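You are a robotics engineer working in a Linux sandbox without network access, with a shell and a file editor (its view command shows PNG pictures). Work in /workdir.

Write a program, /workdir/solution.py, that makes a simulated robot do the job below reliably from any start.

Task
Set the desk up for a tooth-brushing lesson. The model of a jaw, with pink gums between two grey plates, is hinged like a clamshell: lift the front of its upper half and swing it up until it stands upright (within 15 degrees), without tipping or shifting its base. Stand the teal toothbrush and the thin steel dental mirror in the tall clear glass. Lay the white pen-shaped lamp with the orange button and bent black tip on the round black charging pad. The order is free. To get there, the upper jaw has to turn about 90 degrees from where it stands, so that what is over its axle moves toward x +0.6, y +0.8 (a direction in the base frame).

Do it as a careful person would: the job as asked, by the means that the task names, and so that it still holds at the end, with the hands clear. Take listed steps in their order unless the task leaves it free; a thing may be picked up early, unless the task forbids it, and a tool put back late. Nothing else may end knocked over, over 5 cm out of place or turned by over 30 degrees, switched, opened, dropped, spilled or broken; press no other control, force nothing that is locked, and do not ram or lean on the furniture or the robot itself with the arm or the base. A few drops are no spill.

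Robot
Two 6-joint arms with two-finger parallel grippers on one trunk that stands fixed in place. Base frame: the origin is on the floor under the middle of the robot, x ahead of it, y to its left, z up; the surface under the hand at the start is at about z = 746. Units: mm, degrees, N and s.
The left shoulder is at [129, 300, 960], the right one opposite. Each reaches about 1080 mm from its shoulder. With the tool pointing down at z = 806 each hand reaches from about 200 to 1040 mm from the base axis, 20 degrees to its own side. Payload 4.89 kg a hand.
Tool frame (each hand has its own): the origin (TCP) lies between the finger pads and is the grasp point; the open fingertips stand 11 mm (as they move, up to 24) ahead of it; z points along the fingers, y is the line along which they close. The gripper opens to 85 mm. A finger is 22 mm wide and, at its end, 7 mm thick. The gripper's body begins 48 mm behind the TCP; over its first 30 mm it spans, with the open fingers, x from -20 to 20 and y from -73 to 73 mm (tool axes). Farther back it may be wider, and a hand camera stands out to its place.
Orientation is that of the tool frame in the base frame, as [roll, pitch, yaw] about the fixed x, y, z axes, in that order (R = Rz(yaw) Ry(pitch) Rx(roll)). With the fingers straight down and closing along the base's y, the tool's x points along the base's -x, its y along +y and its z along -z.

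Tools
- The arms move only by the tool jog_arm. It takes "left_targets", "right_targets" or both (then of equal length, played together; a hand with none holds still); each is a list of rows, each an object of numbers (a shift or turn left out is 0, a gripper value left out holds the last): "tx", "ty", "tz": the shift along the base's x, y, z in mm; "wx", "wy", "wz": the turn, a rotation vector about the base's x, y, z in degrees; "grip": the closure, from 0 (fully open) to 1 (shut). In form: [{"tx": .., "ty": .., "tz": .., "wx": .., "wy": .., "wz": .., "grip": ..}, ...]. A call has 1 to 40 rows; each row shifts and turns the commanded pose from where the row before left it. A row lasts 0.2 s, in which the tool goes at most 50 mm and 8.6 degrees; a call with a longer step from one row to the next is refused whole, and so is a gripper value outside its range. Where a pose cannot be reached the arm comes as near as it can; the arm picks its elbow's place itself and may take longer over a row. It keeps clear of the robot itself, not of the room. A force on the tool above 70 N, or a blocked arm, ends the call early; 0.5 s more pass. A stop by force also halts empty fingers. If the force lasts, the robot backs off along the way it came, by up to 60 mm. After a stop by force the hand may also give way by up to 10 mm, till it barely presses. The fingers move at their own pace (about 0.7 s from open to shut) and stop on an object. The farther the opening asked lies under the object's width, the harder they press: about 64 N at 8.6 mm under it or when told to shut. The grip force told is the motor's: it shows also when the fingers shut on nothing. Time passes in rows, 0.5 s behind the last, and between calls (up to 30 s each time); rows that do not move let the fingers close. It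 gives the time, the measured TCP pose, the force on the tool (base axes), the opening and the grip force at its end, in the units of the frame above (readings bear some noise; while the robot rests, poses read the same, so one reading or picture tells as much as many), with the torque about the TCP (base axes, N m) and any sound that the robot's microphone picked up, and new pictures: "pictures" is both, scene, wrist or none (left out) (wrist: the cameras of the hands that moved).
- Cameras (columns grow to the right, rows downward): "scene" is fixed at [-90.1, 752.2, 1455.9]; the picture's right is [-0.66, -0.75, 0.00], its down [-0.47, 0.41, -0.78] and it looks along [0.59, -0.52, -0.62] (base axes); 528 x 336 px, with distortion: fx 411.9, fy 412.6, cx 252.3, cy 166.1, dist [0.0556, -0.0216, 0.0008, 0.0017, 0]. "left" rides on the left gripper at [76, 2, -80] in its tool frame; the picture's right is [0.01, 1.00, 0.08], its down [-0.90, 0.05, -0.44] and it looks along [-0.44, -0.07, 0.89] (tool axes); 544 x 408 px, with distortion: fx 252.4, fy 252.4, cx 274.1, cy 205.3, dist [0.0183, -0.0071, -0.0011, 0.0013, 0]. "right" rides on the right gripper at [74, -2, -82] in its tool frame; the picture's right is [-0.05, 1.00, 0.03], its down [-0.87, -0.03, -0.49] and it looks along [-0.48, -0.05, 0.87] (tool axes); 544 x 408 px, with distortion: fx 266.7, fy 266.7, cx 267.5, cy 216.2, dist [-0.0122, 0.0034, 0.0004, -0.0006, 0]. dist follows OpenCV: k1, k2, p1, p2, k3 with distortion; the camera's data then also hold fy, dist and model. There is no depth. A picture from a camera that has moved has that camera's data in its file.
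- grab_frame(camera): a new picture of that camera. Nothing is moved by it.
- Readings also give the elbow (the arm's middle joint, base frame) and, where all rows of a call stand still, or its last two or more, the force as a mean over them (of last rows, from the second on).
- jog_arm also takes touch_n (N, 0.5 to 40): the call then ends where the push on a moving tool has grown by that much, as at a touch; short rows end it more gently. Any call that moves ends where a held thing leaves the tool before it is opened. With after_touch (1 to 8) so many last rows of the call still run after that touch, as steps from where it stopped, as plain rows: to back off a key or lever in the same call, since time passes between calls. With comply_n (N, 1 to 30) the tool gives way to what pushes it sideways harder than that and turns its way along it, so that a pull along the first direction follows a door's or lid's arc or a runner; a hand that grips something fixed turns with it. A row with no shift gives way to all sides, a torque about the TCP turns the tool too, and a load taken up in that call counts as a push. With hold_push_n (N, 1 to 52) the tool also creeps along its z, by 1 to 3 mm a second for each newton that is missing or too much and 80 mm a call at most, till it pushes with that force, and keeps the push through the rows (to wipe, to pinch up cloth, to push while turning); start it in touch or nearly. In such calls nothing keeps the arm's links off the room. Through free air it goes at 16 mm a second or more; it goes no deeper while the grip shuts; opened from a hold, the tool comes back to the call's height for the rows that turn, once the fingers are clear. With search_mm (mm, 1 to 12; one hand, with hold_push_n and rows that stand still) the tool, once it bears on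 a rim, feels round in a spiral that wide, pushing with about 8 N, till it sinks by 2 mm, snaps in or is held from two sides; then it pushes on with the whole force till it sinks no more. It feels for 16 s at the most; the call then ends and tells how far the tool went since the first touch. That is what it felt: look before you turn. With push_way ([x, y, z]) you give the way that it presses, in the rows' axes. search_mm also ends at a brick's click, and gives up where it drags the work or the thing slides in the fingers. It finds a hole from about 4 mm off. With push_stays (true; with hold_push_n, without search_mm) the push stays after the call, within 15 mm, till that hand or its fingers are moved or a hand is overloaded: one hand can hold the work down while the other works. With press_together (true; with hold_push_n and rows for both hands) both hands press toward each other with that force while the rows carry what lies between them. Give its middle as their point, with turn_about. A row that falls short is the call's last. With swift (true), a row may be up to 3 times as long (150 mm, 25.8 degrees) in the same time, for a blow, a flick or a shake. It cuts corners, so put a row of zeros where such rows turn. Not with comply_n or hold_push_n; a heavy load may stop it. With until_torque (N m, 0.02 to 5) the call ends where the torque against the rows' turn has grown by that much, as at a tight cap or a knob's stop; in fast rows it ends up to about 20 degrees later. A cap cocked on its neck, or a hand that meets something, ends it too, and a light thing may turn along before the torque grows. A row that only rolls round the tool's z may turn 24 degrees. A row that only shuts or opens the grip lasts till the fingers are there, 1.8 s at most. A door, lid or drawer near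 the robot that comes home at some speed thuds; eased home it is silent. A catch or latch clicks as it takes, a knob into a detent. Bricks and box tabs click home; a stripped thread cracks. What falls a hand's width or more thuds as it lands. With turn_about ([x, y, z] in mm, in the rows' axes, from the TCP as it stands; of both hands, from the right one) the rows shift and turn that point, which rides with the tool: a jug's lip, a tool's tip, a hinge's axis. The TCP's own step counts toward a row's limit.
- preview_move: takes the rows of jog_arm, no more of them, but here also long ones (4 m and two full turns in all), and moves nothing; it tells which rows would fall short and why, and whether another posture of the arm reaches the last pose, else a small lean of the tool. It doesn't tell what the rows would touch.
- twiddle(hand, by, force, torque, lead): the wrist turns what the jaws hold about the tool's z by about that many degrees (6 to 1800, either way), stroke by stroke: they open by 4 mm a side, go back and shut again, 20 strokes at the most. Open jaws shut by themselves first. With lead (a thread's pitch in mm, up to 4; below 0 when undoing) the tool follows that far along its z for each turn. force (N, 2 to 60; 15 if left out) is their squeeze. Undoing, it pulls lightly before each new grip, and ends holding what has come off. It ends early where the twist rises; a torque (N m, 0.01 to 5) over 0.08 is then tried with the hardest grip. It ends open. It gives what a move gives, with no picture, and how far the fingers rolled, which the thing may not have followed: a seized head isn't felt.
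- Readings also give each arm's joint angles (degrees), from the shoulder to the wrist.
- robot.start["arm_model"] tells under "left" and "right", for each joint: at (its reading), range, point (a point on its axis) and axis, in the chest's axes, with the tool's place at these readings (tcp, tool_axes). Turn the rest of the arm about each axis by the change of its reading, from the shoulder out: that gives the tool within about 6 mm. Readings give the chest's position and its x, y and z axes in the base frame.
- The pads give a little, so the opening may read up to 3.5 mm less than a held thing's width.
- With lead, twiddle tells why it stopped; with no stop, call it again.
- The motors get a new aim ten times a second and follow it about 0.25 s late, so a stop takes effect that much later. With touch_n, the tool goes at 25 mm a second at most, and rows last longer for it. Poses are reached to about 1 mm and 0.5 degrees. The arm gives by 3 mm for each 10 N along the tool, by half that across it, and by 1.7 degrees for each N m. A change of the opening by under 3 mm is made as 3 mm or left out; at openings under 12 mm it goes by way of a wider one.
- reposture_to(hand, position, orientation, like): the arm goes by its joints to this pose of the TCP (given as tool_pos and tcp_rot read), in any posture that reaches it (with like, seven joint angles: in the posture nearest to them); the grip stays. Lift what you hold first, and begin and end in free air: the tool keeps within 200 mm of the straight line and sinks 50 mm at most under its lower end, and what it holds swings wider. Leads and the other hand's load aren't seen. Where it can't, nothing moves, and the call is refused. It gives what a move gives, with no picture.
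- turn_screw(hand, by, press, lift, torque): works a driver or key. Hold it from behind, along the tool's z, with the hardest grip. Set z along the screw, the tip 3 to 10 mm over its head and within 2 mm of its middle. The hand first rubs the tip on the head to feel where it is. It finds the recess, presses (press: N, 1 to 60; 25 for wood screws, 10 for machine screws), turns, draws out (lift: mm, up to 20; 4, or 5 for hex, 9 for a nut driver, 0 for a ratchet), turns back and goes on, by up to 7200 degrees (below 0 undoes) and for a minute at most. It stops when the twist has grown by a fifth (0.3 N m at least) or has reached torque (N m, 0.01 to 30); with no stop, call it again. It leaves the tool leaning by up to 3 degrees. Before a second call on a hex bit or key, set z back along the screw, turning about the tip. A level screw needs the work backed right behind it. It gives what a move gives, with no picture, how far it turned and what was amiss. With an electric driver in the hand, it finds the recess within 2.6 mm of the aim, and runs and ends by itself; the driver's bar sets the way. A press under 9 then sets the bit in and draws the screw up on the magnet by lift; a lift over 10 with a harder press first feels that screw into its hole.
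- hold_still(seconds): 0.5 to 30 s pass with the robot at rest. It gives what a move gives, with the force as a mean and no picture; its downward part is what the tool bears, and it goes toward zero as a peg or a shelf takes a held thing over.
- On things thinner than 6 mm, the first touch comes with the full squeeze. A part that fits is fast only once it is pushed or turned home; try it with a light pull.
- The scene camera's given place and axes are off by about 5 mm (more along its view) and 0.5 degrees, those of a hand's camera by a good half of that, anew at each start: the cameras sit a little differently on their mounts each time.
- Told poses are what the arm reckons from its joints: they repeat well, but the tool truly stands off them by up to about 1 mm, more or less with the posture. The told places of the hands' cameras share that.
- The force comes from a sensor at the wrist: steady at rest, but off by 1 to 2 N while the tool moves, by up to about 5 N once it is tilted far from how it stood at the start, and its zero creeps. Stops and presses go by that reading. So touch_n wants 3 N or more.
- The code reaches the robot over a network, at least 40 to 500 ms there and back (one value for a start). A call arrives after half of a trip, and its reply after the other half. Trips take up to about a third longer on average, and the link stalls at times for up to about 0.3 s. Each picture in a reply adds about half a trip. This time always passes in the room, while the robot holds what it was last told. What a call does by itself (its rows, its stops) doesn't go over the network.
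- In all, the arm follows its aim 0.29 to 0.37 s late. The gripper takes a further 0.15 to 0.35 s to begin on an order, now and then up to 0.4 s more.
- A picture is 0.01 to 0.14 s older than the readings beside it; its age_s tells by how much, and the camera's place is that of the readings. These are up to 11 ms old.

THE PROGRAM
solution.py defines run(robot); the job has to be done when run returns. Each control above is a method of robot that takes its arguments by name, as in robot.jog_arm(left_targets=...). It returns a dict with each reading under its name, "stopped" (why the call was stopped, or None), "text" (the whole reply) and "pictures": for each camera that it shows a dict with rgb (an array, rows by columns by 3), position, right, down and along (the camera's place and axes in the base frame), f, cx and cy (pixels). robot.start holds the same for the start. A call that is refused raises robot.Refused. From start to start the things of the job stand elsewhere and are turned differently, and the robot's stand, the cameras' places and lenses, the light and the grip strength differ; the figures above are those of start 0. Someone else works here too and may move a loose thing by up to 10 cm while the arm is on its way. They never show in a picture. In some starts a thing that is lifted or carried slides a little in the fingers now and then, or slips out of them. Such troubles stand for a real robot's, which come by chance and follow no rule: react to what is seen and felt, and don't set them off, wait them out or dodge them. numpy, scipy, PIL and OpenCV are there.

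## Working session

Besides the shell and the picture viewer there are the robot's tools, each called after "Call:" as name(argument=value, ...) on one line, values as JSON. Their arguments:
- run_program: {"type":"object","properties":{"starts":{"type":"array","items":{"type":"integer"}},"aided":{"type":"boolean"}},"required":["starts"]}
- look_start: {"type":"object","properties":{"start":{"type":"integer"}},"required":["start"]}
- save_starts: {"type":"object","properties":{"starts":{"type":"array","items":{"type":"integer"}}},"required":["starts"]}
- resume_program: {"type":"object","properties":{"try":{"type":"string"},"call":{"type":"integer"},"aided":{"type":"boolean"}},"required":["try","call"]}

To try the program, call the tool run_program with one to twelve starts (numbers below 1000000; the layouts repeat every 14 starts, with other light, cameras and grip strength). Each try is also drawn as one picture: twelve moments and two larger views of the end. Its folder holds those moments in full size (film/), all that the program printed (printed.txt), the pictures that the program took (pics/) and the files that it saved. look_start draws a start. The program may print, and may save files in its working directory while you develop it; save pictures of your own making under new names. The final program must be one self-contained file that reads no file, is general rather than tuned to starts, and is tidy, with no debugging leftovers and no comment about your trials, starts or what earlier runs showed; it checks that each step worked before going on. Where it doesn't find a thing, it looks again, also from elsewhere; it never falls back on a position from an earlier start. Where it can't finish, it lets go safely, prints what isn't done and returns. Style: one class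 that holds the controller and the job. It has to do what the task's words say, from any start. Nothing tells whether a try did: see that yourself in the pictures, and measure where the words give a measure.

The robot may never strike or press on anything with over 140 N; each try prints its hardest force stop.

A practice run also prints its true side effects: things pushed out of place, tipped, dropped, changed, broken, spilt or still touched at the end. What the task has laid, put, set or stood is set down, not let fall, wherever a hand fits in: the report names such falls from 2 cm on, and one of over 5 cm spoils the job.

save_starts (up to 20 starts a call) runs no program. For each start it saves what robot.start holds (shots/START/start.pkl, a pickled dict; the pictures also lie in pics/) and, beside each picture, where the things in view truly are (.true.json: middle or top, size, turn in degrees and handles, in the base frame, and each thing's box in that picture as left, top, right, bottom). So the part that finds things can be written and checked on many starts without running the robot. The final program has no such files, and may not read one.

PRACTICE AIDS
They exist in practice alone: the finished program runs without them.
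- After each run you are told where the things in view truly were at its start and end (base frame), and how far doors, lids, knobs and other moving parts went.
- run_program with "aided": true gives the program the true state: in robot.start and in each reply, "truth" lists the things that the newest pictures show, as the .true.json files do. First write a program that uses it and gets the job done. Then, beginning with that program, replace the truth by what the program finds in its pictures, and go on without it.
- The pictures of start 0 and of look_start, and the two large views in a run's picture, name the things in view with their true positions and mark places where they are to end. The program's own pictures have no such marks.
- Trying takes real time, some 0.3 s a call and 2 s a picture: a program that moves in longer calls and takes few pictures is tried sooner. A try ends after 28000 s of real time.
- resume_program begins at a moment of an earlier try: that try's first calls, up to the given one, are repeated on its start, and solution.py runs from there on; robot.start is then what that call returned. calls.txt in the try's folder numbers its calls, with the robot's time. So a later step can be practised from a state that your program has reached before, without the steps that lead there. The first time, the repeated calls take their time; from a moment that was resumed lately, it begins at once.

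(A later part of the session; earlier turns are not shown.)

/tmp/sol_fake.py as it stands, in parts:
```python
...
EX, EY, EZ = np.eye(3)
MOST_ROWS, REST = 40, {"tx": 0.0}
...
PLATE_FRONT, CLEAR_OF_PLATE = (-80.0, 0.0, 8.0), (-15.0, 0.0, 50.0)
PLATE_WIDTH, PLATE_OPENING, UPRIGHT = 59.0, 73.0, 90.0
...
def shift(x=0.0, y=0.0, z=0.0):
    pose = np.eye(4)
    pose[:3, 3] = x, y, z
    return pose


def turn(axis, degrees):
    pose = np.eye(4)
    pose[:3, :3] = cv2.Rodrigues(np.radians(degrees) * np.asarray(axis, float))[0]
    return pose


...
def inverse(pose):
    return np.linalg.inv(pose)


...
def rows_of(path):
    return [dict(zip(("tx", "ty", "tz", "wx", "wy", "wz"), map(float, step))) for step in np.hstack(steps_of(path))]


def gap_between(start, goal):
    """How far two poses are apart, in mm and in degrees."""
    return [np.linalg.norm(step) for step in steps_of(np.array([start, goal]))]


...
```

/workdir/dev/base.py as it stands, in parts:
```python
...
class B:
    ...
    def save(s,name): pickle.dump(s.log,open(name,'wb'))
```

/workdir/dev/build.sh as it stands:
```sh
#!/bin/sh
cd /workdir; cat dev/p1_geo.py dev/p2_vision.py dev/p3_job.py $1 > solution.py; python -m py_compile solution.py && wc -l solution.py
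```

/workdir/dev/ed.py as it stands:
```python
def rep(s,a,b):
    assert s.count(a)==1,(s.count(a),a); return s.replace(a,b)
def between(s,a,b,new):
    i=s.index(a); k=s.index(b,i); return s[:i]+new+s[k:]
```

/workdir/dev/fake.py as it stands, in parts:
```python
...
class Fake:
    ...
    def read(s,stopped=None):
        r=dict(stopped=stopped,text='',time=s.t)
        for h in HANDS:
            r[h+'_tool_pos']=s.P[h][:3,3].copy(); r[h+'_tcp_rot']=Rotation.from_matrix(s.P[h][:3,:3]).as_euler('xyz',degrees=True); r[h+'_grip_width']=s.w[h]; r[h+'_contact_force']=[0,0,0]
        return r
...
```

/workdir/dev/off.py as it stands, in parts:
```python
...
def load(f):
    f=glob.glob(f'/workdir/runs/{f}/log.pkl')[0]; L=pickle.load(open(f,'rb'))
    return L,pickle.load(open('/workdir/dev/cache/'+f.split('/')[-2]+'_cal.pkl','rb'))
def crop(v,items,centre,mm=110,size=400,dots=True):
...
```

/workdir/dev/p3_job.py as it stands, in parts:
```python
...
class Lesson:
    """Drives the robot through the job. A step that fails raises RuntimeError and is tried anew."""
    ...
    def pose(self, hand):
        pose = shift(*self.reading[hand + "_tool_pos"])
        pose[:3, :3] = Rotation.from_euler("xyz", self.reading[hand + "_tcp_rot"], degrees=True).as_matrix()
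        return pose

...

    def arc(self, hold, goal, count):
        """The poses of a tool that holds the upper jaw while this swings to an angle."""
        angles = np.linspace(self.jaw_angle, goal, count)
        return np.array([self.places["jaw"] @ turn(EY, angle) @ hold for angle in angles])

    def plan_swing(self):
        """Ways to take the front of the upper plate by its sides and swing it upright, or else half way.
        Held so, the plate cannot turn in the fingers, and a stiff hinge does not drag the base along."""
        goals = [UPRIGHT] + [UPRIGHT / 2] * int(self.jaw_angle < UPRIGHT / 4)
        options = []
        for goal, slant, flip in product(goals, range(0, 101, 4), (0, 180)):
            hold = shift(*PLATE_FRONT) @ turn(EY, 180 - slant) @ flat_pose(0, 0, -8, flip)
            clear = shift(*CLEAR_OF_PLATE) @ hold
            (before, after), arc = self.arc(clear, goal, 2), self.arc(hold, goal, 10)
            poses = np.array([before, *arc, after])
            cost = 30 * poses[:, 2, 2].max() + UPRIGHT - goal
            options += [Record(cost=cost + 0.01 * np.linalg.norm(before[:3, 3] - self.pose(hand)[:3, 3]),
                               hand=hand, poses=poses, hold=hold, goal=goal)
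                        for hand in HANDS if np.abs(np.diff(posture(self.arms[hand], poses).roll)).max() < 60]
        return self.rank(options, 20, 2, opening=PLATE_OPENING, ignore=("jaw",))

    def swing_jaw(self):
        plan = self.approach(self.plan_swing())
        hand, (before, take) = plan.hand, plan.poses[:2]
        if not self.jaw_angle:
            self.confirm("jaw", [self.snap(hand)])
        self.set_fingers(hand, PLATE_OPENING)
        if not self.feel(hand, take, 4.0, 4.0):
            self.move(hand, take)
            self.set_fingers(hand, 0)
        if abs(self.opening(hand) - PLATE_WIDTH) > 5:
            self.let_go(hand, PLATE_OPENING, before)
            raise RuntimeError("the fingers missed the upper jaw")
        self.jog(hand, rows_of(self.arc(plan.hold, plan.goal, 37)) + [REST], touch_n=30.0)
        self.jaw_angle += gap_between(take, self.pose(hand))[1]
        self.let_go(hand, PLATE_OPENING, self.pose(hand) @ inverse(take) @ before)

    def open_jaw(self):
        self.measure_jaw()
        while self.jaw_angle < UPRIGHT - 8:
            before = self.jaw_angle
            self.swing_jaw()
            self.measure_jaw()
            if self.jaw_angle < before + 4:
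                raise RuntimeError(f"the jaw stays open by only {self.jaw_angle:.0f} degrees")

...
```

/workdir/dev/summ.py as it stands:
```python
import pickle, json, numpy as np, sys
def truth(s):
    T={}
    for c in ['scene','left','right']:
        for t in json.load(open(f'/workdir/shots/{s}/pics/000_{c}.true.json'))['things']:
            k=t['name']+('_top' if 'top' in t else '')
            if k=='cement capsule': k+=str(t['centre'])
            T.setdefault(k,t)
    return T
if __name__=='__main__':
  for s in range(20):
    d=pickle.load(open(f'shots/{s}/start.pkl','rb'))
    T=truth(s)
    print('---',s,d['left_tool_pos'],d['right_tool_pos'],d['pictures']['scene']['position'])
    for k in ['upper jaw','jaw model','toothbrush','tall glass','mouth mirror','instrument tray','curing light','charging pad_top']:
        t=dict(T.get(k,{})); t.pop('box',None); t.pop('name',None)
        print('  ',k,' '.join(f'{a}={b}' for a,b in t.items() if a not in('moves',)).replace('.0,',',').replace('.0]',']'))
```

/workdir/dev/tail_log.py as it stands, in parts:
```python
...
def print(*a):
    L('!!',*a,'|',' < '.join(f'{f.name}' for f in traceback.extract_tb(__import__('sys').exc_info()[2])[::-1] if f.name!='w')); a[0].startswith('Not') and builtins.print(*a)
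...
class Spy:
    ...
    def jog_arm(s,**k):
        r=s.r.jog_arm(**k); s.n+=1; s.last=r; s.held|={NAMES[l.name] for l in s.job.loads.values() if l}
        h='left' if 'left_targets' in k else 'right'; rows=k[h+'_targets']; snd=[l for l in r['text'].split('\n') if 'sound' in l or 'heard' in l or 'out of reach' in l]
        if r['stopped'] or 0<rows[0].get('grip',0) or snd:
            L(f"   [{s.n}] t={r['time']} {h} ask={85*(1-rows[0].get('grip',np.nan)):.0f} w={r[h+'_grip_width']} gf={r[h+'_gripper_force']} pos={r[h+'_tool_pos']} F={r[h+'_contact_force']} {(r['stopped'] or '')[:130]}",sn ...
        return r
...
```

View /workdir/runs/013_start51/film.png

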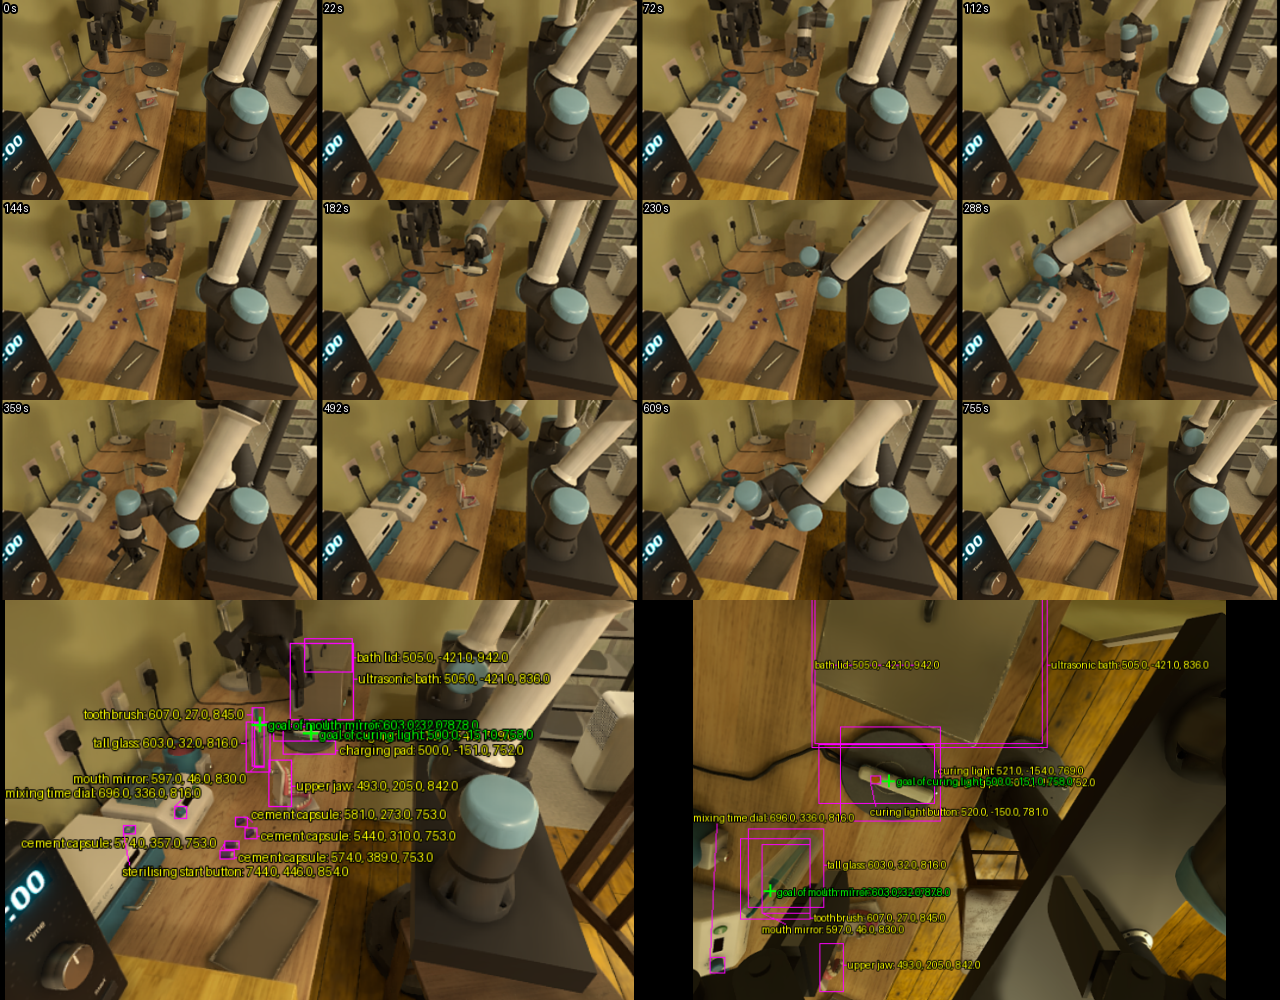

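```bash
cd /workdir; python - <<'E'
from PIL import Image
d='runs/013_start51/film/'
ims=[Image.open(d+n) for n in('07_288s.png','09_492s.png','10_609s.png','11_755s.png')]
print(ims[0].size)
W=Image.new('RGB',(1200,900))
for i,im in enumerate(ims):
    W.paste(im.crop((160,110,320,230)).resize((600,450),Image.LANCZOS),((i%2)*600,(i//2)*450))
W.save('dev/m1.png')
E
```

```text
(640, 400)
```

View /workdir/dev/m1.png

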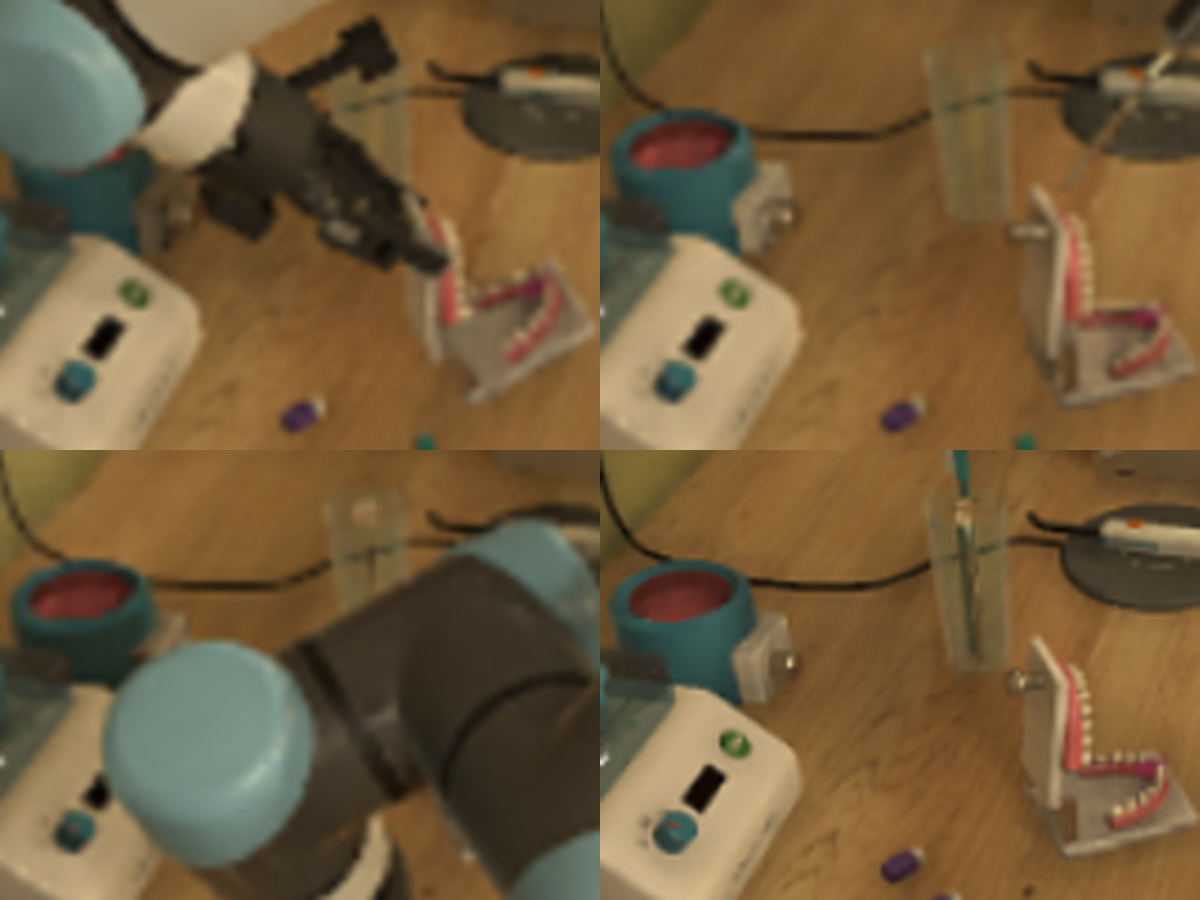

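```bash
cd /workdir; for d in runs/00[5-9]_* runs/01*; do [ -f $d/dev.txt ] && echo "$(basename $d) $(grep measure_jaw $d/dev.txt | awk '{print $6}' | tr '\n' ' ')"; done | awk 'NF>2' | paste - - - | column -t -s$'\t'; python - <<'E'
import pickle,numpy as np
np.set_printoptions(suppress=True,precision=3)
log=pickle.load(open('/workdir/runs/013_start51/log.pkl','rb'))
print(log[26]['places']['jaw'].tolist()); print(log[26]['read'].keys())
E
```

```text
[[0.8461788947927258, -0.5328989378928815, 0.0, 504.88638753464505], [0.5328989378928813, 0.8461788947927258, 0.0, 211.82665216207272], [0.0, 0.0, 0.9999999999999999, 792.3911437414656], [0.0, 0.0, 0.0, 1.0]]
dict_keys(['stopped', 'time', 'left_tool_pos', 'left_tcp_rot', 'left_contact_force', 'left_moment', 'left_grip_width', 'left_gripper_force', 'left_joint angles', 'left_elbow', 'right_tool_pos', 'right_tcp_rot', 'right_contact_force', 'right_moment', 'right_grip_width', 'right_gripper_force', 'right_joint angles', 'right_elbow', "left joints allow a turn about the tool's z of", 'chest position', 'chest axes'])bash: column: command not found
```

```bash
cd /workdir; for d in runs/00[5-9]_* runs/01*; do f=$d/dev.txt; [ -f $f ] || f=$d/printed.txt; echo "$(basename $d) $(grep measure_jaw $f | awk '{print $6}' | tr '\n' ' ')"; done | awk 'NF>2' | paste - - - 
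cat > dev/tail_jaw.py <<'E'


def run(robot):
    np.set_printoptions(suppress=True,precision=2,linewidth=200)
    J=np.array([[0.8461788947927258, -0.5328989378928815, 0.0, 504.88638753464505], [0.5328989378928813, 0.8461788947927258, 0.0, 211.82665216207272], [0.0, 0.0, 1, 792.3911437414656], [0.0, 0.0, 0.0, 1.0]])
    s=Lesson.__new__(Lesson); s.robot=robot; s.reading=robot.start; h='left'
    hold=inverse(J)@s.pose(h); print(hold[:3,3],hold[:3,2],robot.start[h+'_contact_force'],robot.start[h+'_moment'])
    F=shift(*PLATE_FRONT)
    def P(a): return J@turn(EY,a)@F@shift(RAD(a))@turn(EY,OVER(a))@inverse(F)@hold
    last=s.pose(h)
    for a in range(0,90,10):
        path=np.array([last]+[P(b) for b in np.linspace(a,a+10,5)[1:]]); last=path[-1]
        r=robot.jog_arm(left_targets=rows_of(path)+[REST,REST],pictures='both')
        T={t['name']:t for t in r['truth']}; b=T.get('jaw model',{}); u=T.get('upper jaw',{})
        print(a+10,u.get('now'),u.get('pivot'),b.get('tilt'),b.get('centre'),J[:3,:3].T@r[h+'_contact_force'],J[:3,:3].T@r[h+'_moment'],r['stopped'])
    for rows in ([dict(grip=0.14),REST],):
        r=robot.jog_arm(left_targets=rows,pictures='both')
        T={t['name']:t for t in r['truth']}; b=T.get('jaw model',{}); u=T.get('upper jaw',{})
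        print('open',u.get('now'),u.get('pivot'),b.get('tilt'),b.get('centre'),J[:3,:3].T@r[h+'_contact_force'],J[:3,:3].T@r[h+'_moment'],r['stopped'])
RAD=lambda a:3*np.sin(np.radians(a))
OVER=lambda a:2.5-a/90*1.5
E
dev/build.sh dev/tail_jaw.py
```

```text
006_start0 -0.0 87.3 87.3 87.5 87.8 87.9 88.1 88.5 	006_start10 -0.0 88.2 88.2 88.2 88.5 88.4 88.7 89.0 	006_start6 -0.0 -0.0 -0.0 -0.0 -0.0 -0.0 -0.0 
006_start7 -0.0 87.3 87.3 87.5 88.0 88.5 89.7 90.5 	006_start9 -0.0 84.8 84.8 85.2 85.6 86.7 87.3 87.5 	009_start15 -0.0 88.6 
009_start16 -0.0 88.1 	009_start17 -0.0 87.9 	009_start18 -0.0 89.9 
009_start19 -0.0 89.4 	009_start22 -0.0 87.4 	009_start25 -0.0 88.4 
009_start26 -0.0 89.8 	009_start27 -0.0 45.1 89.9 	010_start28 -0.0 89.9 
010_start29 -0.0 90.0 	010_start30 -0.0 88.9 	010_start31 -0.0 89.7 
010_start32 -0.0 89.4 	010_start33 -0.0 88.3 	010_start34 -0.0 89.1 
010_start35 -0.0 88.4 	010_start37 -0.0 89.7 	010_start38 -0.0 90.2 
010_start40 -0.0 88.7 	010_start41 -0.0 89.5 	012_start42 -0.0 89.4 
012_start45 -0.0 89.9 	013_start47 -0.0 88.9 	013_start51 -0.0 50.0 82.6 
013_start52 -0.0 89.7 		
1461 solution.py
```

Call:
resume_program(try="013_start51", call=131, aided=true)

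```text
start 51: the program ran to its end; ended at 302 s after 10 calls; force stops 0; side effects: none; picture: runs/014_start51/film.png
truly, at the start (base frame, mm): upper jaw middle [463.0, 179.0, 794.0], turned to -0.0 degrees (shut 0.0, open 95.0); toothbrush middle [455.0, 357.0, 754.0], turned 119.0 degrees; tall glass middle [603.0, 32.0, 816.0], turned 166.0 degrees; mouth mirror middle [442.0, 557.0, 754.0], turned 61.0 degrees; curing light middle [413.0, 70.0, 757.0], turned -10.0 degrees; charging pad top [500.0, -151.0, 758.0], turned -89.0 degrees; microwave time dial middle [522.0, 821.0, 1063.0], turned to 0.0 degrees (shut 0.0, open 330.0); microwave start button middle [532.0, 799.0, 955.0], slid to -0.0 (shut 0.0, open 2.0); curing light button middle [412.0, 74.0, 770.0], slid to -0.0 (shut 0.0, open 2.0); microwave stop button middle [531.0, 843.0, 955.0], slid to -0.0 (shut 0.0, open 2.0); charging pad middle [500.0, -151.0, 752.0], turned -89.0 degrees; jaw model middle [470.0, 184.0, 771.0], turned -57.0 degrees; bath lid middle [505.0, -421.0, 942.0], turned -89.0 degrees
truly, at the end (base frame, mm): upper jaw middle [507.0, 213.0, 842.0], turned to 87.9 degrees (shut 0.0, open 95.0); toothbrush middle [455.0, 357.0, 754.0], turned 119.0 degrees; tall glass middle [603.0, 32.0, 816.0], turned 166.0 degrees; mouth mirror middle [442.0, 557.0, 754.0], turned 61.0 degrees; curing light middle [521.0, -154.0, 769.0], turned -1.0 degrees; charging pad top [500.0, -151.0, 758.0], turned -89.0 degrees; jaw model middle [472.0, 191.0, 771.0], turned -58.0 degrees; cement capsule middle [581.0, 273.0, 753.0], turned -122.0 degrees; cement capsule middle [534.0, 335.0, 753.0], turned 153.0 degrees; cement capsule middle [574.0, 357.0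, 753.0], turned -171.0 degrees; mixer start button middle [702.0, 241.0, 811.0], slid to -0.0 (shut 0.0, open 2.0); cement capsule middle [574.0, 389.0, 753.0], turned -171.0 degrees; mixing time dial middle [696.0, 336.0, 816.0], turned to -50.0 degrees (shut -50.0, open 50.0); wax heat dial middle [732.0, 97.0, 773.0], turned to 0.0 degrees (shut 0.0, open 120.0); capsule mixer hood middle [787.0, 292.0, 860.0], turned to -0.0 degrees (shut 0.0, open 85.0); capsule mixer middle [770.0, 292.0, 799.0], turned -89.0 degrees
truly, parts that move: upper jaw turns from 0 (shut) to 95 (open) degrees: -0 at the start, -0 to 87.9 on the way, 87.9 at the end; microwave time dial turns from 0 (shut) to 330 (open) degrees: 0 at the start, 0 to 0 on the way, 0 at the end; microwave start button slides from 0 (shut) to 2 (open) mm: -0 at the start, -0 to -0 on the way, -0 at the end; curing light button slides from 0 (shut) to 2 (open) mm: -0 at the start, -0 to -0 on the way, -0 at the end; microwave stop button slides from 0 (shut) to 2 (open) mm: -0 at the start, -0 to -0 on the way, -0 at the end; sterilising start button slides from 0 (shut) to 2 (open) mm: -0 at the start, -0 to -0 on the way, -0 at the end; mixing time dial turns from -50 (shut) to 50 (open) degrees: -50 at the start, -50 to -50 on the way, -50 at the end; mixer start button slides from 0 (shut) to 2 (open) mm: -0 at the start, -0 to -0 on the way, -0 at the end
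[-85.15   0.06  13.71] [ 0.69 -0.   -0.72] [-1.9, -1.5, 3.4] [-0.06, 0.59, 0.18]
10 10.5 [505.0, 211.0, 792.0] 0 [470.0, 189.0, 771.0] [-1.8  -0.05  3.4 ] [-0.41 -0.54 -0.11] None
20 19.0 [506.0, 212.0, 792.0] 1 [470.0, 190.0, 772.0] [-0.96 -1.52  0.5 ] [-0.11 -0.29 -0.08] None
30 27.2 [506.0, 212.0, 792.0] 2 [470.0, 190.0, 773.0] [-1.45 -0.62  2.2 ] [ 0.33 -0.39  0.03] None
40 36.3 [507.0, 213.0, 792.0] 3 [471.0, 190.0, 773.0] [-1.97  1.    5.  ] [-0.26 -0.33  0.02] None
50 45.3 [507.0, 213.0, 793.0] 3 [471.0, 191.0, 774.0] [-1.37 -1.62  3.8 ] [ 0.19 -0.38 -0.01] None
60 53.8 [508.0, 214.0, 793.0] 4 [471.0, 191.0, 775.0] [ 0.84 -1.48  2.4 ] [-0.04 -0.23 -0.06] None
70 65.6 [507.0, 213.0, 792.0] 2 [471.0, 191.0, 773.0] [-0.53  0.1   9.1 ] [ 0.75 -0.19 -0.03] None
80 78.0 [507.0, 213.0, 792.0] 0 [472.0, 191.0, 771.0] [-0.44  0.99  9.2 ] [-0.02  0.07  0.1 ] None
90 87.9 [507.0, 213.0, 792.0] 0 [472.0, 191.0, 771.0] [ 3.66  0.18 11.1 ] [0.3  0.05 0.04] None
open 87.9 [507.0, 213.0, 792.0] 0 [472.0, 191.0, 771.0] [1.8  0.05 0.  ] [-0.02  0.2  -0.02] None
```

```bash
cd /workdir; sed -i 's/^RAD=.*/RAD=lambda a:4*np.sin(np.radians(a))/; s/^OVER=.*/OVER=lambda a:np.interp(a,(0,60,90),(3,7,6))/' dev/tail_jaw.py; dev/build.sh dev/tail_jaw.py
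```

```text
1461 solution.py
```

Call:
resume_program(try="013_start51", call=131, aided=true)

```text
start 51: the program ran to its end; ended at 302 s after 10 calls; force stops 0; side effects: none; picture: runs/015_start51/film.png
truly, at the start (base frame, mm): upper jaw middle [463.0, 179.0, 794.0], turned to -0.0 degrees (shut 0.0, open 95.0); toothbrush middle [455.0, 357.0, 754.0], turned 119.0 degrees; tall glass middle [603.0, 32.0, 816.0], turned 166.0 degrees; mouth mirror middle [442.0, 557.0, 754.0], turned 61.0 degrees; curing light middle [413.0, 70.0, 757.0], turned -10.0 degrees; charging pad top [500.0, -151.0, 758.0], turned -89.0 degrees; microwave time dial middle [522.0, 821.0, 1063.0], turned to 0.0 degrees (shut 0.0, open 330.0); microwave start button middle [532.0, 799.0, 955.0], slid to -0.0 (shut 0.0, open 2.0); curing light button middle [412.0, 74.0, 770.0], slid to -0.0 (shut 0.0, open 2.0); microwave stop button middle [531.0, 843.0, 955.0], slid to -0.0 (shut 0.0, open 2.0); charging pad middle [500.0, -151.0, 752.0], turned -89.0 degrees; jaw model middle [470.0, 184.0, 771.0], turned -57.0 degrees; bath lid middle [505.0, -421.0, 942.0], turned -89.0 degrees
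truly, at the end (base frame, mm): upper jaw middle [506.0, 212.0, 842.0], turned to 90.7 degrees (shut 0.0, open 95.0); toothbrush middle [455.0, 357.0, 754.0], turned 119.0 degrees; tall glass middle [603.0, 32.0, 816.0], turned 166.0 degrees; mouth mirror middle [442.0, 557.0, 754.0], turned 61.0 degrees; curing light middle [521.0, -154.0, 769.0], turned -1.0 degrees; charging pad top [500.0, -151.0, 758.0], turned -89.0 degrees; jaw model middle [469.0, 189.0, 771.0], turned -58.0 degrees; cement capsule middle [581.0, 273.0, 753.0], turned -122.0 degrees; cement capsule middle [534.0, 335.0, 753.0], turned 153.0 degrees; cement capsule middle [574.0, 357.0, 753.0], turned -171.0 degrees; mixer start button middle [702.0, 241.0, 811.0], slid to -0.0 (shut 0.0, open 2.0); cement capsule middle [574.0, 389.0, 753.0], turned -171.0 degrees; mixing time dial middle [696.0, 336.0, 816.0], turned to -50.0 degrees (shut -50.0, open 50.0); wax heat dial middle [732.0, 97.0, 773.0], turned to 0.0 degrees (shut 0.0, open 120.0); capsule mixer hood middle [787.0, 292.0, 860.0], turned to -0.0 degrees (shut 0.0, open 85.0); capsule mixer middle [770.0, 292.0, 799.0], turned -89.0 degrees
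truly, parts that move: upper jaw turns from 0 (shut) to 95 (open) degrees: -0 at the start, -0 to 90.7 on the way, 90.7 at the end; microwave time dial turns from 0 (shut) to 330 (open) degrees: 0 at the start, 0 to 0 on the way, 0 at the end; microwave start button slides from 0 (shut) to 2 (open) mm: -0 at the start, -0 to -0 on the way, -0 at the end; curing light button slides from 0 (shut) to 2 (open) mm: -0 at the start, -0 to -0 on the way, -0 at the end; microwave stop button slides from 0 (shut) to 2 (open) mm: -0 at the start, -0 to -0 on the way, -0 at the end; mixer start button slides from 0 (shut) to 2 (open) mm: -0 at the start, -0 to -0 on the way, -0 at the end; wax heat dial turns from 0 (shut) to 120 (open) degrees: 0 at the start, 0 to 0 on the way, 0 at the end; mixing time dial turns from -50 (shut) to 50 (open) degrees: -50 at the start, -50 to -50 on the way, -50 at the end
[-85.15   0.06  13.71] [ 0.69 -0.   -0.72] [-1.9, -1.5, 3.4] [-0.06, 0.59, 0.18]
10 11.1 [505.0, 211.0, 792.0] 0 [470.0, 189.0, 771.0] [ 0.98 -0.5   4.8 ] [ 0.25 -0.47  0.12] None
20 20.3 [506.0, 211.0, 792.0] 0 [470.0, 189.0, 772.0] [-2.6  -1.32  5.7 ] [ 0.36 -0.59  0.1 ] None
30 30.7 [505.0, 211.0, 792.0] 0 [470.0, 189.0, 771.0] [-2.22 -2.03  5.5 ] [ 0.38 -0.51  0.  ] None
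40 41.1 [505.0, 211.0, 792.0] 0 [470.0, 189.0, 771.0] [-3.05  3.22 11.9 ] [-0.07 -0.56  0.09] None
50 51.6 [505.0, 211.0, 792.0] 0 [469.0, 189.0, 771.0] [-1.25  3.27 10.  ] [-0.01 -0.44  0.03] None
60 61.8 [504.0, 211.0, 792.0] 0 [469.0, 189.0, 771.0] [ 0.99  2.33 11.4 ] [-0.23 -0.18  0.16] None
70 71.3 [504.0, 211.0, 792.0] 0 [469.0, 189.0, 771.0] [ 1.26 -2.69  8.1 ] [ 0.2  -0.09  0.01] None
80 81.0 [505.0, 211.0, 792.0] 0 [469.0, 189.0, 771.0] [ 4.06  2.88 10.8 ] [-0.28 -0.18  0.16] None
90 90.6 [504.0, 211.0, 792.0] 0 [469.0, 189.0, 771.0] [4.38 0.2  7.5 ] [-0.07 -0.15 -0.03] None
open 90.7 [504.0, 211.0, 792.0] 0 [469.0, 189.0, 771.0] [2.1  0.33 0.4 ] [-0.05  0.18  0.02] None
```

```bash
cd /workdir/dev; cat ed.py; python - <<'E'
s=open('p3_job.py').read()
a=s.index("    def arc(self, hold, goal, count):"); b=s.index("        goals = [UPRIGHT] +")
s=s[:a]+'''    def arc(self, hold, goal, count):
        """The poses of a tool that holds the upper plate's front while this swings to an angle.
        Under way it turns a little ahead and bears on the hinge, so that a stiff one cannot lift the base."""
        angles = np.linspace(self.jaw_angle, goal, count)
        bearings = [shift(4 * np.sin(np.radians(angle))) @ turn(EY, np.interp(angle - angles[0], (0, 60, 90), (3, 7, 6)))
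                    for angle in angles[1:]]
        return np.array([self.places["jaw"] @ turn(EY, angle) @ shift(*PLATE_FRONT) @ bearing @ hold
                         for angle, bearing in zip(angles, [np.eye(4)] + bearings)])

    def plan_swing(self):
        """Ways to take the front of the upper plate by its sides and swing it upright, or else half way."""
'''+s[b:]
s=s.replace("hold = shift(*PLATE_FRONT) @ turn(EY, 180 - slant)","hold = turn(EY, 180 - slant)")
s=s.replace("self.jaw_angle += gap_between(take, self.pose(hand))[1]","self.jaw_angle = min(self.jaw_angle + gap_between(take, self.pose(hand))[1], plan.goal)")
open('p3_job.py','w').write(s)
E
cat fake.py | head -120
```

```text
def rep(s,a,b):
    assert s.count(a)==1,(s.count(a),a); return s.replace(a,b)
def between(s,a,b,new):
    i=s.index(a); k=s.index(b,i); return s[:i]+new+s[k:]
import pickle, time, sys, json, traceback, glob
sys.path.insert(0,'/workdir/dev')
src=''.join(open(f'/workdir/dev/{n}.py').read() for n in ('p1_geo','p2_vision','p3_job'))
open('/tmp/sol_fake.py','w').write(src); exec(compile(src,'/tmp/sol_fake.py','exec'))
from summ import truth
np.set_printoptions(suppress=True,precision=1,linewidth=200)
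NAMES={'lamp':'curing light','toothbrush':'toothbrush','mirror':'mouth mirror','glass':'tall glass','jaw':'upper jaw','tray':'instrument tray'}
def true(T,name):
    if name=='pad': p=T['charging pad_top']; return flat_pose(*p['top'][:2],p['top'][2]-11.5,p['yaw']+90)
    t=T[NAMES[name]]
    if name=='tray': return flat_pose(*t['centre'][:2],t['foot_top_z'][0],t['yaw'])
    if name=='glass': return shift(*t['centre'][:2],t['centre'][2]-70)
    if name=='jaw': return flat_pose(*t['pivot'],np.degrees(np.arctan2(t['axis'][1],t['axis'][0]))-90)
    th=LONG_THINGS[name]
    return flat_pose(*t['centre'][:2],t['foot_top_z'][0]+th.axis_height,t['yaw'])@shift(-np.mean(th.ends),4 if name=='lamp' else 0)
def world(s):
    T=truth(s)
    for f in glob.glob(f'/workdir/runs/00[46]_start{s}/log.pkl'):
        c=f'/workdir/dev/cache/T{s}.pkl'
        if not glob.glob(c): pickle.dump(pickle.load(open(f,'rb'))[8]['T'],open(c,'wb'))
        for k,v in pickle.load(open(c,'rb')).items(): T.setdefault(k,v)
    W={n:true(T,n) for n in list(NAMES)+['pad'] if n=='pad' or NAMES[n] in T}
    return W,[np.array(v['centre']) for k,v in T.items() if k.startswith('cement capsule[')]
class Fake:
    class Refused(Exception): pass
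    def __init__(s,st,jitter=0,seed=0):
        s.start=pickle.load(open(f'/workdir/shots/{st}/start.pkl','rb')); s.W,s.caps=world(st); s.angle=0; s.t=0; s.held={}; s.pics=0; s.previews=0; s.trace=[]; s.ext={}
        s.P={}; s.w={h:85. for h in HANDS}; s.st=st
        for h in HANDS:
            p=shift(*s.start[h+'_tool_pos']); p[:3,:3]=Rotation.from_euler('xyz',s.start[h+'_tcp_rot'],degrees=True).as_matrix(); s.P[h]=p
        if jitter:
            rng=np.random.default_rng(seed*100+st); n=rng.choice(['lamp','toothbrush','glass','jaw','mirror']); D=s.W['pad']
            for _ in range(500):
                d=rng.uniform(20,100); a=rng.uniform(0,7); p=shift(d*np.cos(a),d*np.sin(a))@s.W[n]@turn(EZ,rng.uniform(-15,15))
                if n in LONG_THINGS: b=rod_balls(n,p)
                elif n=='glass': b=np.array([[*p[:3,3]+10*EZ,30]])
                else: b=np.column_stack([carry(p,[(x,y,-40) for x in(-83,-40,0) for y in (-33,0,33)]),np.full(9,10)])
                obs=[o for k,q in s.W.items() if k!=n for o in blocks_of(k,q,0,{})]+[block(D,*c) for k,c in KEEP_OUT.items() if k!='desk']+[block(shift(*c),(0,0,-7),(0,0,7),14) for c in s.caps]
                ins=np.all(np.abs(carry(inverse(s.W['tray']),b[:,:3])[:,:2])<TRAY_HALF,axis=1)
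                if min((distance_to(o,b[:,:3])-b[:,3]).min() for o in obs)>6 and carry(inverse(D),b[:,:3])[:,0].min()>DESK_FRONT+10 and (ins.all() if n=='mirror' else not ins.any()):
                    s.W[n]=p; s.trace.append(f'{n}+{d:.0f}'); break
    def read(s,stopped=None):
        r=dict(stopped=stopped,text='',time=s.t)
        for h in HANDS:
            r[h+'_tool_pos']=s.P[h][:3,3].copy(); r[h+'_tcp_rot']=Rotation.from_matrix(s.P[h][:3,:3]).as_euler('xyz',degrees=True); r[h+'_grip_width']=s.w[h]; r[h+'_contact_force']=[0,0,0]
        return r
    def preview_move(s,**k): s.previews+=1; s.t+=.4; return dict(text='every row is in reach')
    def grab_frame(s,camera): s.pics+=1; s.t+=.5; return dict(pictures={camera:None})
    def jog_arm(s,touch_n=None,**k):
        h='left' if 'left_targets' in k else 'right'; rows=k[h+'_targets']; assert 1<=len(rows)<=40; s.t+=.9
        for r in rows:
            t=np.array([r.get(a,0) for a in('tx','ty','tz')]); w=np.array([r.get(a,0) for a in('wx','wy','wz')])
            assert np.linalg.norm(t)<=50 and np.linalg.norm(w)<=8.6,(t,w)
            s.t+=max(.2,np.linalg.norm(t)/25 if touch_n else 0)
            P=s.P[h]=s.P[h].copy(); P[:3,3]+=t; P[:3,:3]=Rotation.from_rotvec(w,degrees=True).as_matrix()@P[:3,:3]
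            if h in s.held:
                n,rel=s.held[h]
                if n=='jaw': q=inverse(s.W['jaw'])@P@rel; s.angle=np.degrees(np.arctan2(q[0,2],q[0,0]))
                else:
                    s.W[n]=P@rel; q=carry(inverse(s.W['pad'])@s.W[n],[np.mean(LONG_THINGS[n].ends)*EX])[0]; e=s.ext.setdefault(n[0],[999,0]); e[:]=int(min(e[0],q[0])),int(max(e[1],q[2]))
            if 'grip' in r:
                s.t+=.6; want=85*(1-r['grip']); s.w[h]=want; s.held.pop(h,None)
                for n,th in LONG_THINGS.items():
                    if want<2*th.radius and np.linalg.norm(carry(inverse(P),rod_balls(n,s.W[n])[:,:3])-(0,0,14),axis=1).min()<13:
                        s.w[h]=2*th.radius; s.held[h]=(n,inverse(P)@s.W[n]); s.trace.append(f'{h[0].upper()}:{n[:4]}@{inverse(s.held[h][1])[0,3]:.0f}/{np.degrees(np.arccos(min(1,-P[2,2]))):.0f}')
                U=s.W['jaw']@turn(EY,s.angle)
                if want<21 and np.linalg.norm(carry(inverse(P)@U,[PLATE_FRONT])[0]-(0,0,8))<5: s.w[h]=59; s.held[h]=('jaw',inverse(P)@U); s.trace.append(f'{h[0].upper()}:jaw/{np.degrees(np.arccos(min(1,-P[2,2]))):.0f}')
            if touch_n and t[2]<0:
                pts=carry(P,[(x,y*(s.w[h]/2+7),24) for x in(-11,11) for y in(-1,1)]); low=pts[np.argmin(pts[:,2])]
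                if low[2]<s.floor(low): return s.read('touch')
                if h in s.held and s.held[h][0]!='jaw':
                    if any(b[2]-b[3]<s.floor(b[:3]) for b in rod_balls(s.held[h][0],s.W[s.held[h][0]])): return s.read('touch')
        return s.read()
    def floor(s,p):
        z=s.W['pad'][2,3]
        if np.linalg.norm((p-s.W['pad'][:3,3])[:2])<83: return z+11.5
        if np.linalg.norm((p-s.W['glass'][:3,3])[:2])<26: return z+9.5
        if np.all(np.abs(carry(inverse(s.W['tray']),[p])[0,:2])<TRAY_HALF): return z+4
        return z
F=None
def _t(name):
    n=name.split()[-1]
    if name=='upper jaw': return Record(pose=F.W['jaw']@turn(EY,F.angle),score=.9)
    if n=='lamp' and not F.held: return Record(pose=flat_pose(*F.W[n][:3,3],yaw_of(F.W[n])),score=.9)
    return Record(pose=F.W[n].copy(),score=.9)
def lamp_roll(*a): return int(round(np.degrees(np.arctan2(F.W['lamp'][2,1],F.W['lamp'][2,2]))/90))%4*90
def make_view(*a): return None
def fit(views,name,pose,*a,**k):
    r=_t(name)
    if gap_between(r.pose,pose)[0]>80: return Record(pose=pose,score=0)
    return r
def find(views,name,*a,**k): return [_t(name)]
def agreement(views,name,poses,b=0): return np.zeros(len(poses)) if b else np.array([.9-gap_between(p,_t(name).pose)[1]/200 for p in poses])
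def find_pad(*a): return _t('pad')
def desk_frame(*a): return F.W['pad'].copy()
def find_capsules(*a): return F.caps
def calibrate(views,desk): return Record(desk=F.W['pad'].copy(),corrections={},support=999)
def go(st,jitter=0,seed=0):
    global F
    F=Fake(st,jitter,seed); t=time.process_time(); F.job=Lesson(F); F.W['lamp']=F.W['lamp']@turn(EX,int(__import__('os').environ.get('ROLL',0)))
    try: F.job.work()
    except Exception: print(traceback.format_exc()[-900:])
    print(f'== {st}/{seed} sim {F.t:.0f} cpu {time.process_time()-t:.0f} pics {F.pics} jaw {F.angle:.0f}',*F.trace,*[f'{k}{v[0]},{v[1]}' for k,v in F.ext.items()],flush=True)
if __name__=='__main__':
    j=int(sys.argv[1])
    for st in map(int,sys.argv[2:]): go(st,j>0,j)
```

```bash
cd /workdir/dev; export OMP_NUM_THREADS=1; (python fake.py 0 0 1 2 3 4 5 6 > /tmp/a.txt &  python fake.py 0 7 8 9 10 11 12 13 > /tmp/b.txt; wait); cat /tmp/a.txt /tmp/b.txt | cut -c1-190
```

```text
== 0/0 sim 384 cpu 15 pics 49 jaw 96 R:lamp@5/0 L:jaw/48 L:mirr@58/0 R:mirr@160/45 L:toot@80/0 R:toot@180/45 l6,56 m-33,243 t-83,269
== 1/0 sim 398 cpu 17 pics 49 jaw 96 R:lamp@54/0 L:jaw/48 L:mirr@58/0 R:mirr@160/45 L:toot@80/0 R:toot@180/45 l-116,55 m-37,243 t-71,270
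== 2/0 sim 378 cpu 18 pics 49 jaw 96 R:lamp@16/12 L:jaw/48 L:mirr@58/0 R:mirr@160/30 L:toot@98/12 R:toot@180/33 l5,55 m-109,243 t-120,270
== 3/0 sim 408 cpu 18 pics 49 jaw 96 R:lamp@5/0 L:jaw/48 L:mirr@58/0 R:mirr@160/45 L:toot@80/0 R:toot@180/45 l-136,56 m-99,243 t-82,258
== 4/0 sim 471 cpu 18 pics 53 jaw 96 R:lamp@5/0 R:jaw/52 R:mirr@25/30 L:mirr@70/45 R:mirr@159/25 R:toot@80/0 L:toot@26/60 R:toot@179/48 l-19,55 m-317,277 t-140,292
== 5/0 sim 400 cpu 15 pics 49 jaw 96 R:lamp@5/0 L:jaw/68 L:mirr@72/0 R:mirr@160/45 L:toot@80/0 R:toot@180/45 l-47,55 m-154,242 t-70,269
== 6/0 sim 447 cpu 16 pics 51 jaw 96 R:lamp@-11/12 R:jaw/24 R:jaw/25 L:mirr@58/0 R:mirr@160/30 L:toot@80/0 R:toot@180/45 l-45,194 m-50,243 t-128,258
== 7/0 sim 372 cpu 15 pics 49 jaw 96 R:lamp@8/12 R:jaw/36 L:mirr@58/0 R:mirr@160/45 L:toot@80/0 R:toot@180/45 l-70,62 m-33,242 t-124,270
== 8/0 sim 398 cpu 16 pics 49 jaw 96 R:lamp@5/0 L:jaw/56 L:mirr@58/0 R:mirr@160/45 L:toot@80/0 R:toot@180/45 l-91,55 m-86,243 t-79,258
== 9/0 sim 385 cpu 16 pics 49 jaw 96 R:lamp@5/0 L:jaw/48 L:mirr@58/0 R:mirr@160/45 L:toot@80/0 R:toot@180/45 l-82,55 m-45,242 t-72,258
== 10/0 sim 430 cpu 18 pics 51 jaw 96 R:lamp@5/0 R:jaw/24 R:jaw/21 L:mirr@58/0 R:mirr@160/30 L:toot@80/0 R:toot@180/45 l-51,55 m-35,243 t-85,257
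== 11/0 sim 379 cpu 16 pics 49 jaw 96 R:lamp@5/16 L:jaw/48 L:mirr@58/0 R:mirr@160/30 L:toot@80/0 R:toot@180/45 l-30,57 m-29,242 t-125,269
== 12/0 sim 374 cpu 16 pics 49 jaw 96 R:lamp@5/0 L:mirr@58/0 R:mirr@160/30 L:toot@80/0 R:toot@180/45 L:jaw/48 l-126,55 m-37,242 t-72,257
== 13/0 sim 414 cpu 16 pics 51 jaw 96 R:lamp@5/0 L:jaw/24 L:jaw/49 L:mirr@58/0 R:mirr@160/45 L:toot@80/0 R:toot@180/45 l-84,56 m-39,243 t-109,258
```

```bash
cd /workdir/dev; python - <<'E'
from ed import *
s=open('p3_job.py').read()
s=between(s,"        bearings = [shift(4","        return np.array([self.places[\"jaw\"] @ turn(EY, angle) @ shift","""        leads = np.interp(angles - angles[0], (0, 50, 90), (3, 6.5, 4.5))
        bearings = [shift(4 * np.sin(np.radians(angle))) @ turn(EY, lead) for angle, lead in zip(angles, leads)]
        bearings[0] = np.eye(4)
""")
s=rep(s,"zip(angles, [np.eye(4)] + bearings)","zip(angles, bearings)")
s=rep(s,"goals = [UPRIGHT] + [","goals = [UPRIGHT, UPRIGHT - 4.5] + [")
open('p3_job.py','w').write(s)
E
export OMP_NUM_THREADS=1; (python fake.py 0 4 5 6 > /tmp/a.txt &  python fake.py 0 7 10 13 > /tmp/b.txt; wait); cat /tmp/a.txt /tmp/b.txt | cut -c1-100
cd /workdir; sed -i 's/^OVER=.*/OVER=lambda a:np.interp(a,(0,50,90),(3,6.5,4.5))/' dev/tail_jaw.py; dev/build.sh dev/tail_jaw.py
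```

```text
== 4/0 sim 476 cpu 18 pics 53 jaw 94 R:lamp@5/0 R:jaw/52 R:mirr@25/30 L:mirr@70/45 R:mirr@159/25 R:t
== 5/0 sim 385 cpu 16 pics 49 jaw 90 R:lamp@5/0 L:jaw/52 L:mirr@72/0 R:mirr@160/45 L:toot@80/0 R:too
== 6/0 sim 448 cpu 16 pics 51 jaw 96 R:lamp@-11/12 R:jaw/24 R:jaw/25 L:mirr@58/0 R:mirr@160/30 L:too
== 7/0 sim 372 cpu 16 pics 49 jaw 94 R:lamp@8/12 R:jaw/36 L:mirr@58/0 R:mirr@160/45 L:toot@80/0 R:to
== 10/0 sim 397 cpu 15 pics 49 jaw 90 R:lamp@5/0 R:jaw/48 L:mirr@58/0 R:mirr@160/30 L:toot@80/0 R:to
== 13/0 sim 415 cpu 16 pics 51 jaw 91 R:lamp@5/0 L:jaw/24 L:jaw/33 L:mirr@58/0 R:mirr@160/45 L:toot@
1465 solution.py
```

Call:
resume_program(try="013_start51", call=131, aided=true)

```text
start 51: the program ran to its end; ended at 302 s after 10 calls; force stops 0; side effects: none; picture: runs/016_start51/film.png
truly, at the start (base frame, mm): upper jaw middle [463.0, 179.0, 794.0], turned to -0.0 degrees (shut 0.0, open 95.0); toothbrush middle [455.0, 357.0, 754.0], turned 119.0 degrees; tall glass middle [603.0, 32.0, 816.0], turned 166.0 degrees; mouth mirror middle [442.0, 557.0, 754.0], turned 61.0 degrees; curing light middle [413.0, 70.0, 757.0], turned -10.0 degrees; charging pad top [500.0, -151.0, 758.0], turned -89.0 degrees; microwave time dial middle [522.0, 821.0, 1063.0], turned to 0.0 degrees (shut 0.0, open 330.0); microwave start button middle [532.0, 799.0, 955.0], slid to -0.0 (shut 0.0, open 2.0); curing light button middle [412.0, 74.0, 770.0], slid to -0.0 (shut 0.0, open 2.0); microwave stop button middle [531.0, 843.0, 955.0], slid to -0.0 (shut 0.0, open 2.0); charging pad middle [500.0, -151.0, 752.0], turned -89.0 degrees; jaw model middle [470.0, 184.0, 771.0], turned -57.0 degrees; bath lid middle [505.0, -421.0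, 942.0], turned -89.0 degrees
truly, at the end (base frame, mm): upper jaw middle [507.0, 212.0, 842.0], turned to 90.1 degrees (shut 0.0, open 95.0); toothbrush middle [455.0, 357.0, 754.0], turned 119.0 degrees; tall glass middle [603.0, 32.0, 816.0], turned 166.0 degrees; mouth mirror middle [442.0, 557.0, 754.0], turned 61.0 degrees; curing light middle [521.0, -154.0, 769.0], turned -1.0 degrees; charging pad top [500.0, -151.0, 758.0], turned -89.0 degrees; jaw model middle [470.0, 190.0, 771.0], turned -58.0 degrees; cement capsule middle [581.0, 273.0, 753.0], turned -122.0 degrees; cement capsule middle [534.0, 335.0, 753.0], turned 153.0 degrees; cement capsule middle [574.0, 357.0, 753.0], turned -171.0 degrees; mixer start button middle [702.0, 241.0, 811.0], slid to -0.0 (shut 0.0, open 2.0); cement capsule middle [574.0, 389.0, 753.0], turned -171.0 degrees; mixing time dial middle [696.0, 336.0, 816.0], turned to -50.0 degrees (shut -50.0, open 50.0); wax heat dial middle [732.0, 97.0, 773.0], turned to 0.0 degrees (shut 0.0, open 120.0); capsule mixer hood middle [787.0, 292.0, 860.0], turned to -0.0 degrees (shut 0.0, open 85.0); capsule mixer middle [770.0, 292.0, 799.0], turned -89.0 degrees
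truly, parts that move: upper jaw turns from 0 (shut) to 95 (open) degrees: -0 at the start, -0 to 90.1 on the way, 90.1 at the end; microwave time dial turns from 0 (shut) to 330 (open) degrees: 0 at the start, 0 to 0 on the way, 0 at the end; microwave start button slides from 0 (shut) to 2 (open) mm: -0 at the start, -0 to -0 on the way, -0 at the end; curing light button slides from 0 (shut) to 2 (open) mm: -0 at the start, -0 to -0 on the way, -0 at the end; microwave stop button slides from 0 (shut) to 2 (open) mm: -0 at the start, -0 to -0 on the way, -0 at the end; mixer start button slides from 0 (shut) to 2 (open) mm: -0 at the start, -0 to -0 on the way, -0 at the end; wax heat dial turns from 0 (shut) to 120 (open) degrees: 0 at the start, 0 to 0 on the way, 0 at the end; mixing time dial turns from -50 (shut) to 50 (open) degrees: -50 at the start, -50 to -50 on the way, -50 at the end
[-85.15   0.06  13.71] [ 0.69 -0.   -0.72] [-1.9, -1.5, 3.4] [-0.06, 0.59, 0.18]
10 11.1 [505.0, 211.0, 792.0] 0 [470.0, 189.0, 771.0] [ 0.98 -0.5   4.8 ] [ 0.25 -0.47  0.12] None
20 20.8 [505.0, 211.0, 792.0] 0 [470.0, 189.0, 771.0] [-1.68 -1.54  2.8 ] [ 0.26 -0.53 -0.03] None
30 29.8 [506.0, 211.0, 792.0] 1 [470.0, 189.0, 772.0] [-0.73 -1.91  3.8 ] [ 0.28 -0.51 -0.06] None
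40 40.5 [505.0, 211.0, 792.0] 1 [470.0, 189.0, 772.0] [-2.39 -1.92  9.6 ] [ 0.4  -0.57 -0.01] None
50 51.8 [505.0, 211.0, 792.0] 0 [470.0, 189.0, 771.0] [-1.52 -2.23 10.4 ] [ 0.4  -0.41 -0.14] None
60 61.2 [505.0, 211.0, 792.0] 0 [470.0, 189.0, 771.0] [ 0.54  1.79 10.8 ] [-0.26 -0.44  0.12] None
70 70.6 [505.0, 211.0, 792.0] 0 [470.0, 189.0, 771.0] [1.77 0.18 8.6 ] [-0.43 -0.29  0.09] None
80 80.5 [505.0, 211.0, 792.0] 0 [470.0, 189.0, 771.0] [ 3.77 -1.9   8.5 ] [ 0.24 -0.18  0.01] None
90 90.1 [505.0, 211.0, 792.0] 0 [470.0, 190.0, 771.0] [ 4.95 -1.34 11.1 ] [ 0.36  0.32 -0.2 ] None
open 90.1 [505.0, 211.0, 792.0] 0 [470.0, 190.0, 771.0] [ 2.01  0.75 -0.2 ] [-0.09  0.23  0.06] None
```

```bash
cd /workdir/dev; sed -i 's/UPRIGHT - 4.5\]/UPRIGHT - 5]/; s/while self.jaw_angle < UPRIGHT - 8:/while self.jaw_angle < UPRIGHT - 10:/' p3_job.py; cd ..; dev/build.sh dev/tail_drop.py
```

```text
1562 solution.py
```

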